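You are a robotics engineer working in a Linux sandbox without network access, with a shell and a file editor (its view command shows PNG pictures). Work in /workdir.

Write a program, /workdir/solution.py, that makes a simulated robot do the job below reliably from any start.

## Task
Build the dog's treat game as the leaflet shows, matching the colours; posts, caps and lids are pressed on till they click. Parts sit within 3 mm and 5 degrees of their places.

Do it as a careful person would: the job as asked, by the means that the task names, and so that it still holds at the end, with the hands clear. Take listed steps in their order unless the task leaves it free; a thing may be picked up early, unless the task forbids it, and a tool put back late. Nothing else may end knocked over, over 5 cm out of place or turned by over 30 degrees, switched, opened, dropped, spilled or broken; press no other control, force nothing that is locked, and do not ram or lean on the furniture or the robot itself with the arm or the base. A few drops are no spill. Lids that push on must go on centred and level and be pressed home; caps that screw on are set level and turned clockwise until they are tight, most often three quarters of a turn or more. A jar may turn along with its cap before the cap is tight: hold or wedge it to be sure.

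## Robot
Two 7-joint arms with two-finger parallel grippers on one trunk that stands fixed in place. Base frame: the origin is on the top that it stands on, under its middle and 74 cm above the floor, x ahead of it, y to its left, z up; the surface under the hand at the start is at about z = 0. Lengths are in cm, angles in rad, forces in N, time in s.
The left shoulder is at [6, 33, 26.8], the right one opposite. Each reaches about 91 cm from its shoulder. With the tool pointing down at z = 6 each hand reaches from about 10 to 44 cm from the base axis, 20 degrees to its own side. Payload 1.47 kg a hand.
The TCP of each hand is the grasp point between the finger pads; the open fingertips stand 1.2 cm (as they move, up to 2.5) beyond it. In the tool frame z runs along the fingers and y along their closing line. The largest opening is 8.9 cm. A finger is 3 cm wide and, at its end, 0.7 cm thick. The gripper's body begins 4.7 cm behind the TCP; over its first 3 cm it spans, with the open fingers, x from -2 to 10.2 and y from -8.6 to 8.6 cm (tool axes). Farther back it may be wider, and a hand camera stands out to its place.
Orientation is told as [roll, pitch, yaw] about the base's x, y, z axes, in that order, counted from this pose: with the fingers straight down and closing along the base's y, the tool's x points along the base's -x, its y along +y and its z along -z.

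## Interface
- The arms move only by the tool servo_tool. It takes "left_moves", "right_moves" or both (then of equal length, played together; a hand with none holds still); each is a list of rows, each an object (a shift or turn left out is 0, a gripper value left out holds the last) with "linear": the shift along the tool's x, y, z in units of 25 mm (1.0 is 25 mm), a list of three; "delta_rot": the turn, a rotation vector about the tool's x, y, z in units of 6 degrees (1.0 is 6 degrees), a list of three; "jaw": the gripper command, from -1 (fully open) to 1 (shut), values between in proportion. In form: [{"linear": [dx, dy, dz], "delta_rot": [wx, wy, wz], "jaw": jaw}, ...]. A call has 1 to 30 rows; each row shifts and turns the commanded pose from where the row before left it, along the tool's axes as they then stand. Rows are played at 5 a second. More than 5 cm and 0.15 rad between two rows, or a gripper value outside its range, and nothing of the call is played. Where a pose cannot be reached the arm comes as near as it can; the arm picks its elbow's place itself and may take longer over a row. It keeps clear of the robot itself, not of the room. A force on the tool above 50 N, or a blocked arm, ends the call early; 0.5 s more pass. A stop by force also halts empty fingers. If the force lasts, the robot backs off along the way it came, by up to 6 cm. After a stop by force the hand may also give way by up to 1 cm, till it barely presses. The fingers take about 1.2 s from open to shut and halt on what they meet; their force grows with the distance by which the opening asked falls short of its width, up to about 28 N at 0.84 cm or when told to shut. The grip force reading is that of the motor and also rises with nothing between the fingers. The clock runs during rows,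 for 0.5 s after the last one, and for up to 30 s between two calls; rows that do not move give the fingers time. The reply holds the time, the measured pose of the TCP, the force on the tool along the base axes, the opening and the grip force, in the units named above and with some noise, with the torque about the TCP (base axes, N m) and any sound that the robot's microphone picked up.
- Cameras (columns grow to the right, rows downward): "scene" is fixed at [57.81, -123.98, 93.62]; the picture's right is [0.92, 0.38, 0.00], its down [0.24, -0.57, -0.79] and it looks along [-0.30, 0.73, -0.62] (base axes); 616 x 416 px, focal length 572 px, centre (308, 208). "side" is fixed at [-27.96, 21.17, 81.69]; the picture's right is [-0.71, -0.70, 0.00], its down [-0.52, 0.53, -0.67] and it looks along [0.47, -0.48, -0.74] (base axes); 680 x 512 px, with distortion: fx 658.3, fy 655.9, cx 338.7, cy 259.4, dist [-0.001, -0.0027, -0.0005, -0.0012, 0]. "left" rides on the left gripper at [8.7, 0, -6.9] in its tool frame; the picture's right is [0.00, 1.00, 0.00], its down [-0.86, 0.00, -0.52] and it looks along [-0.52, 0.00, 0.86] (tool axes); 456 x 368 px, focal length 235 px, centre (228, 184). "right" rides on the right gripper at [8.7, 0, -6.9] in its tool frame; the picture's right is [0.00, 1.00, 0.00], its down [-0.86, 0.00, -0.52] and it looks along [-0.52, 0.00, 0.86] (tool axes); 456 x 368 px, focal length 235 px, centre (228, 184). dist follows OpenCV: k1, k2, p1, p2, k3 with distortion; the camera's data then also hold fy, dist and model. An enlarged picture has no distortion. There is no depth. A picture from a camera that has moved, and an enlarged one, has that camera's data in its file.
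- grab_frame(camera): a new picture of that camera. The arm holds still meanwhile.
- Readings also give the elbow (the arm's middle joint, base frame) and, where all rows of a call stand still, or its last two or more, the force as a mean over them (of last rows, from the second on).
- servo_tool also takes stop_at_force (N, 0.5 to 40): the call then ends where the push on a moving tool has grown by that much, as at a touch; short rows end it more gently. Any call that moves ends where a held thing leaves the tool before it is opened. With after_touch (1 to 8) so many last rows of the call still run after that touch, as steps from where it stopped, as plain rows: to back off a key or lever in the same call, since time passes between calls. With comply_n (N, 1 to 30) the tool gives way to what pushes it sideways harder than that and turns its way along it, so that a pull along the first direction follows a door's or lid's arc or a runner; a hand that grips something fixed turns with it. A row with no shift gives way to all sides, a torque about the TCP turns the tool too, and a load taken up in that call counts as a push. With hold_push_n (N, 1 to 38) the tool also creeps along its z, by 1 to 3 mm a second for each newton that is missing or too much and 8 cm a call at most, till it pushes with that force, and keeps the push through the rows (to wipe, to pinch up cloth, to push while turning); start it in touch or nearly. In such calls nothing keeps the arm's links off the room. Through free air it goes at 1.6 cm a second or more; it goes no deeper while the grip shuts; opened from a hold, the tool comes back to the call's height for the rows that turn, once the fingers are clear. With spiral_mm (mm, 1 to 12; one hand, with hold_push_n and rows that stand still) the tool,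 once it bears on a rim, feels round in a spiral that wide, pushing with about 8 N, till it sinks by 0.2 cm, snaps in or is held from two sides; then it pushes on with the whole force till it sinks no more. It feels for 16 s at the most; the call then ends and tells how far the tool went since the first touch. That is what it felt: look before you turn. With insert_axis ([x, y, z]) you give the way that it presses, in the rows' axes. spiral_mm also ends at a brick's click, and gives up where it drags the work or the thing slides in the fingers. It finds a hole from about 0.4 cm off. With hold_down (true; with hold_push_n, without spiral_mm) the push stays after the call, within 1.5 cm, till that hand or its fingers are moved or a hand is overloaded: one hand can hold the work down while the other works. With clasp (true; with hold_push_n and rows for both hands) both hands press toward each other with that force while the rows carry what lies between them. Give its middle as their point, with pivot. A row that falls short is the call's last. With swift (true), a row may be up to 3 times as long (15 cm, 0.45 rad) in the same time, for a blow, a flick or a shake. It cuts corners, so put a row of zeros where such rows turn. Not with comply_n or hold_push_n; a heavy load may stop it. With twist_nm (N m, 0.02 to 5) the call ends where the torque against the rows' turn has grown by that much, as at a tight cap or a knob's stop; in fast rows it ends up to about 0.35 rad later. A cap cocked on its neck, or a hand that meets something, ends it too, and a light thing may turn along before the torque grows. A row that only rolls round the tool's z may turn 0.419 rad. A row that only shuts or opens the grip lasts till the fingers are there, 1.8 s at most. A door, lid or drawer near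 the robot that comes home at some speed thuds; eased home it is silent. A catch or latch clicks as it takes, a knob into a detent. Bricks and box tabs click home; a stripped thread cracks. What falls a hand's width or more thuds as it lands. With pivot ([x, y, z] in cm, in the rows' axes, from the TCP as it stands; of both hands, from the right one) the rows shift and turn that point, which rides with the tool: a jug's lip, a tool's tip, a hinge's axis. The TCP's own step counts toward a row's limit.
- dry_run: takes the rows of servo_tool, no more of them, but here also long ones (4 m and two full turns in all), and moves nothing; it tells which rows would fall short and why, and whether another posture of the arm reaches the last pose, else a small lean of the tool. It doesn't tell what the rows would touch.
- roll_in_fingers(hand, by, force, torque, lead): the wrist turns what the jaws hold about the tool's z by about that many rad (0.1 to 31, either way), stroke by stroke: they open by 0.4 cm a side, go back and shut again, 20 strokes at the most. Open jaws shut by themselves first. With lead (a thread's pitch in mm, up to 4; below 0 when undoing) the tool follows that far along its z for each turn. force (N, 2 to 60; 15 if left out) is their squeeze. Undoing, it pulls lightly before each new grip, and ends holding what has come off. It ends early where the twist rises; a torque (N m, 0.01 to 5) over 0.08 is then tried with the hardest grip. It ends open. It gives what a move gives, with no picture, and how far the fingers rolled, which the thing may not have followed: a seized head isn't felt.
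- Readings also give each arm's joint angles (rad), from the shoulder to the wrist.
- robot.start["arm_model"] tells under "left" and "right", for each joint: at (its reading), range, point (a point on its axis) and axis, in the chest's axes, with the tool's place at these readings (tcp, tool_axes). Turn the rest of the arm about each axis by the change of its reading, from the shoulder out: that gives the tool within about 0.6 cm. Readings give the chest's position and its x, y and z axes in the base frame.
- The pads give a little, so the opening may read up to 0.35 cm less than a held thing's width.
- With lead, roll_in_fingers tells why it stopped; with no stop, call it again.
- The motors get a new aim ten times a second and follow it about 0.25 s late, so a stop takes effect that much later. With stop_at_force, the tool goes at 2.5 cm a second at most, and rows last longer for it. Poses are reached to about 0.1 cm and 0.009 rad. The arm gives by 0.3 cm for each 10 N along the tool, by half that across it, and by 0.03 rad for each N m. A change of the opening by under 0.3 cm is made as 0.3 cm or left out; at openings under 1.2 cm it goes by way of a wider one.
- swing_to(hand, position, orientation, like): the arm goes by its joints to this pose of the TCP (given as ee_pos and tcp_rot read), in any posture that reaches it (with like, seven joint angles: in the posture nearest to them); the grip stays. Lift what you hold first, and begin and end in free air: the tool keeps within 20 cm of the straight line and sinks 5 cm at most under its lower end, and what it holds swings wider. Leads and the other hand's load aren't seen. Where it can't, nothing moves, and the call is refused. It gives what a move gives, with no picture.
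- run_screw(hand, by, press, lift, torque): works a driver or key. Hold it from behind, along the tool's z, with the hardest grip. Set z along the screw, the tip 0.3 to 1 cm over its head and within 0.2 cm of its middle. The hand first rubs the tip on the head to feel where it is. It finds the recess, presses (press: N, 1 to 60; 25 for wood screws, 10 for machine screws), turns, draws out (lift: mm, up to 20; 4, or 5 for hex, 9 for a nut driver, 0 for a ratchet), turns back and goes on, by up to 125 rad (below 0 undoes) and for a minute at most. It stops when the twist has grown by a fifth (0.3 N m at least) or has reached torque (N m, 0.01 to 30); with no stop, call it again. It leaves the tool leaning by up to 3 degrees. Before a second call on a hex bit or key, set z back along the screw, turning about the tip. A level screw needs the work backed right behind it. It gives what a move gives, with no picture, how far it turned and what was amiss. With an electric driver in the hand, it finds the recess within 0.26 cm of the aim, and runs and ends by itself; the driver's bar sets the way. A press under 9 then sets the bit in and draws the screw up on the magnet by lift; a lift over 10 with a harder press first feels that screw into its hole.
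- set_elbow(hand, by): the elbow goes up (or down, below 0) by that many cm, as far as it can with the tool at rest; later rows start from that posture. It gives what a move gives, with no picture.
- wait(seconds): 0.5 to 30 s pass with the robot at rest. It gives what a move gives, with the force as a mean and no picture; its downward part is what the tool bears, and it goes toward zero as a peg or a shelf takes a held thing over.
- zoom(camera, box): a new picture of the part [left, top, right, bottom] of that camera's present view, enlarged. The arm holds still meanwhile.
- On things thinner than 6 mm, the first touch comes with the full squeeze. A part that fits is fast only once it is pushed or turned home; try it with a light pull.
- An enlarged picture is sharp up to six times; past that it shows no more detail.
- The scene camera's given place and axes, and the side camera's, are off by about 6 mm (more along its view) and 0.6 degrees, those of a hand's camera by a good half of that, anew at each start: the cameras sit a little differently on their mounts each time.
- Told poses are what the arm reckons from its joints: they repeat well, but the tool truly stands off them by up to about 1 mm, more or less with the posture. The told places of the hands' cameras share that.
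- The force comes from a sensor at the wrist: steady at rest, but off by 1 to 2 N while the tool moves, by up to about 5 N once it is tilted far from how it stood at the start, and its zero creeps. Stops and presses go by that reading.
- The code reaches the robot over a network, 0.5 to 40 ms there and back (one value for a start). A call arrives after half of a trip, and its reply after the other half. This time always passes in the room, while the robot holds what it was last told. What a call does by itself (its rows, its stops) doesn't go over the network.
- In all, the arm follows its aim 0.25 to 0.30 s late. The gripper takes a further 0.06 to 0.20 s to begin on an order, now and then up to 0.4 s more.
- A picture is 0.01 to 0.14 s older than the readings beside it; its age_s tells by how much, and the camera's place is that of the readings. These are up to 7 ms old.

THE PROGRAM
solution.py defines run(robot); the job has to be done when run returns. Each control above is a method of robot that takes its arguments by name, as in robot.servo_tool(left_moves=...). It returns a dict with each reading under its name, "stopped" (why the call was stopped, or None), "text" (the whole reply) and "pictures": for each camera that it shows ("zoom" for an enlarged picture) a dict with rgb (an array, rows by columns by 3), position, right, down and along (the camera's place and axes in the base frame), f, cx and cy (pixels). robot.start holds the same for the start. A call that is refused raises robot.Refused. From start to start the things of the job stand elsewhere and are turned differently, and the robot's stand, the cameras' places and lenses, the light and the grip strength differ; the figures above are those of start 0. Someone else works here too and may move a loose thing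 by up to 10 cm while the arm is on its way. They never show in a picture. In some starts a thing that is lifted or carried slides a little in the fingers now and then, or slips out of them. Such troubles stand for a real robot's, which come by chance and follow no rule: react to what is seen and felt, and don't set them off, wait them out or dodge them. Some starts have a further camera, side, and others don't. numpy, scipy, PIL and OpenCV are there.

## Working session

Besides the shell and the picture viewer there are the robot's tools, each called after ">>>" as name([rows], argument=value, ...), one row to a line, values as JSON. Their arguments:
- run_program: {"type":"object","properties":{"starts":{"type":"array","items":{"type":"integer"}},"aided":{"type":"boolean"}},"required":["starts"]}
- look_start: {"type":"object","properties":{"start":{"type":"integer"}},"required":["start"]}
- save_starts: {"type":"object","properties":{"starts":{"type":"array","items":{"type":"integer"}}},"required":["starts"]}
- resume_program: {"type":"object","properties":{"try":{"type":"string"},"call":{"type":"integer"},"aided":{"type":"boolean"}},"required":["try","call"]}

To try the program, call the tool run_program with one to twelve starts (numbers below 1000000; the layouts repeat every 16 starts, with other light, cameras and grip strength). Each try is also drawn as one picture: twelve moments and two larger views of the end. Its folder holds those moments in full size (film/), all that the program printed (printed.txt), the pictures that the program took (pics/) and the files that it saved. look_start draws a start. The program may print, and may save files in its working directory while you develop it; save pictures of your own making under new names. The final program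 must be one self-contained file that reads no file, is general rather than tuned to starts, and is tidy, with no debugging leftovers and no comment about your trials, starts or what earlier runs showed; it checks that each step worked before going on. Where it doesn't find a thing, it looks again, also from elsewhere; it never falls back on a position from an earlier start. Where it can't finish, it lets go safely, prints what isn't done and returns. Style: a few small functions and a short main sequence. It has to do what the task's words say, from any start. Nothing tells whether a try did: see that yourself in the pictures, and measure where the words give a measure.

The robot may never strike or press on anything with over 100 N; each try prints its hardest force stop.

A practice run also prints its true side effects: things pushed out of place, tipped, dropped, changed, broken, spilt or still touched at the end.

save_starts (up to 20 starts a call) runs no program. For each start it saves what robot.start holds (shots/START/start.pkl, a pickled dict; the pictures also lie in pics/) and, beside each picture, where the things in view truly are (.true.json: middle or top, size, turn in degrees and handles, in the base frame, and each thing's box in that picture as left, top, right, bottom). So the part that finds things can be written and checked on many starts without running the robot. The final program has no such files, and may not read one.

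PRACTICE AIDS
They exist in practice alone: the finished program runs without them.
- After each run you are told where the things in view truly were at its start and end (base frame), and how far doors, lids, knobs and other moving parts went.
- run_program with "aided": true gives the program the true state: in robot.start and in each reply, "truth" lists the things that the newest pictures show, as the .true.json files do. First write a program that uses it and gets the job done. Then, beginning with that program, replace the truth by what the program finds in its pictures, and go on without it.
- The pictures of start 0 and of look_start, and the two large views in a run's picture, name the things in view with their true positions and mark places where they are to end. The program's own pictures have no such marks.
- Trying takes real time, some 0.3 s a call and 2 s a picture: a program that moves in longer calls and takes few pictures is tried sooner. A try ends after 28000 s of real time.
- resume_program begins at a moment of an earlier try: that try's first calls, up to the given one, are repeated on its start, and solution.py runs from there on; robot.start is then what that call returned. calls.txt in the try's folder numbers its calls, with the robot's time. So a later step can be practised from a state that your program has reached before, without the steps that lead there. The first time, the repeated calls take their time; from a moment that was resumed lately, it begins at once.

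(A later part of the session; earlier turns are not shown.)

View /workdir/runs/085_start7016/film.png

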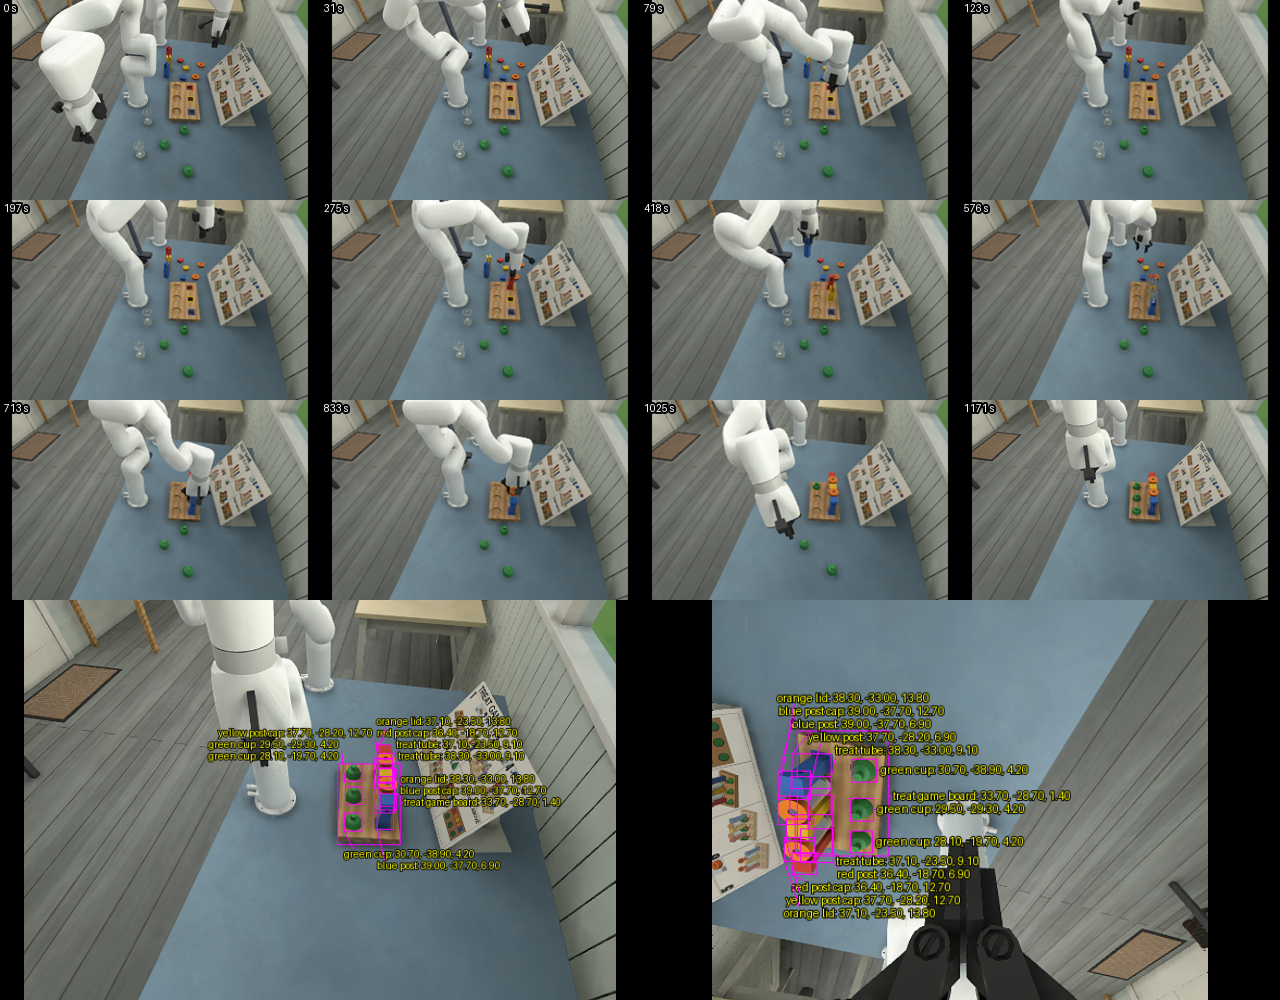

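View /workdir/runs/084_start7008/film.png

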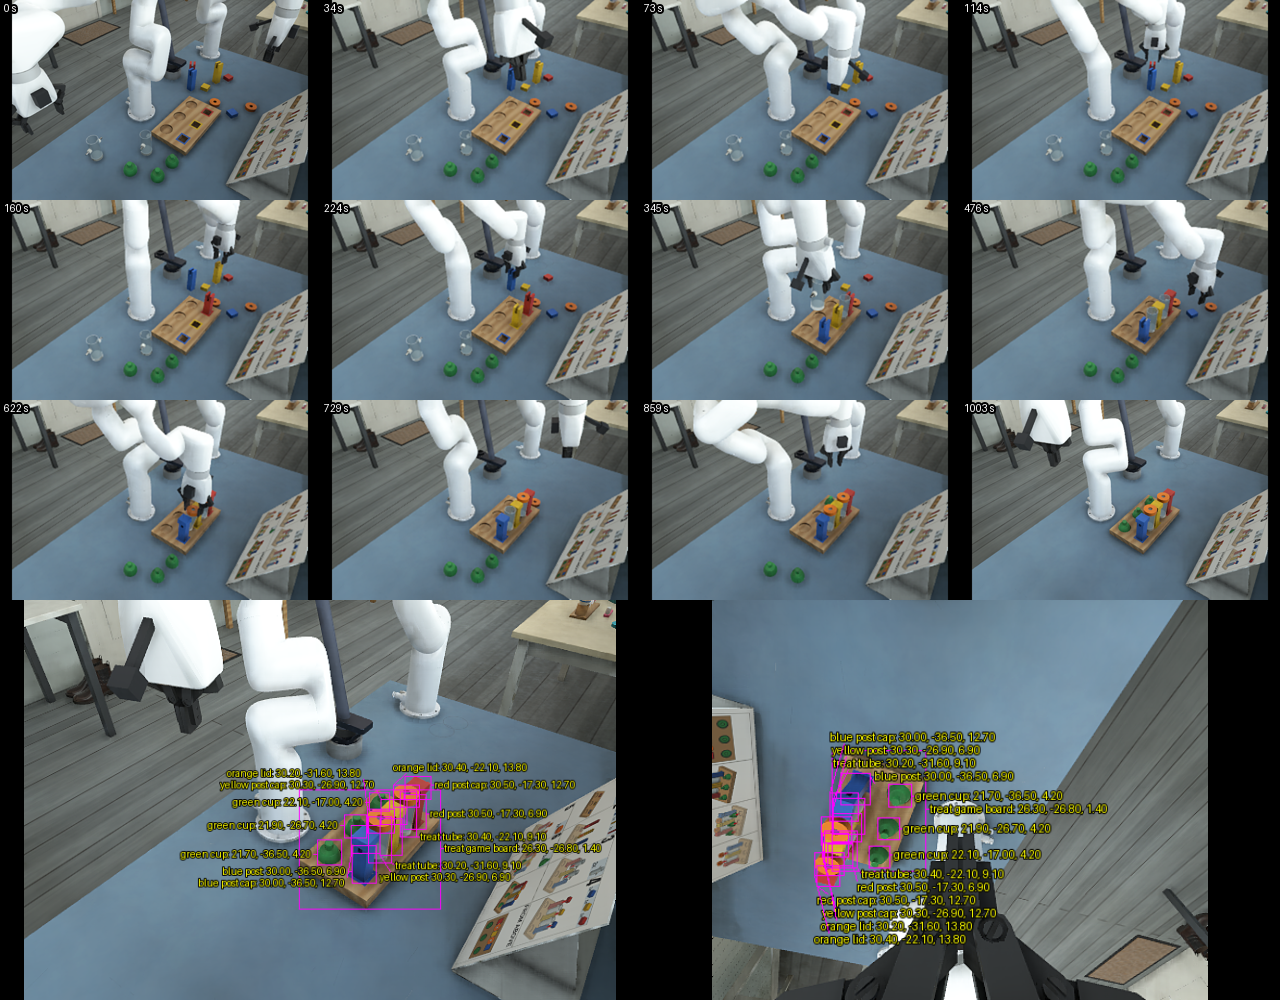

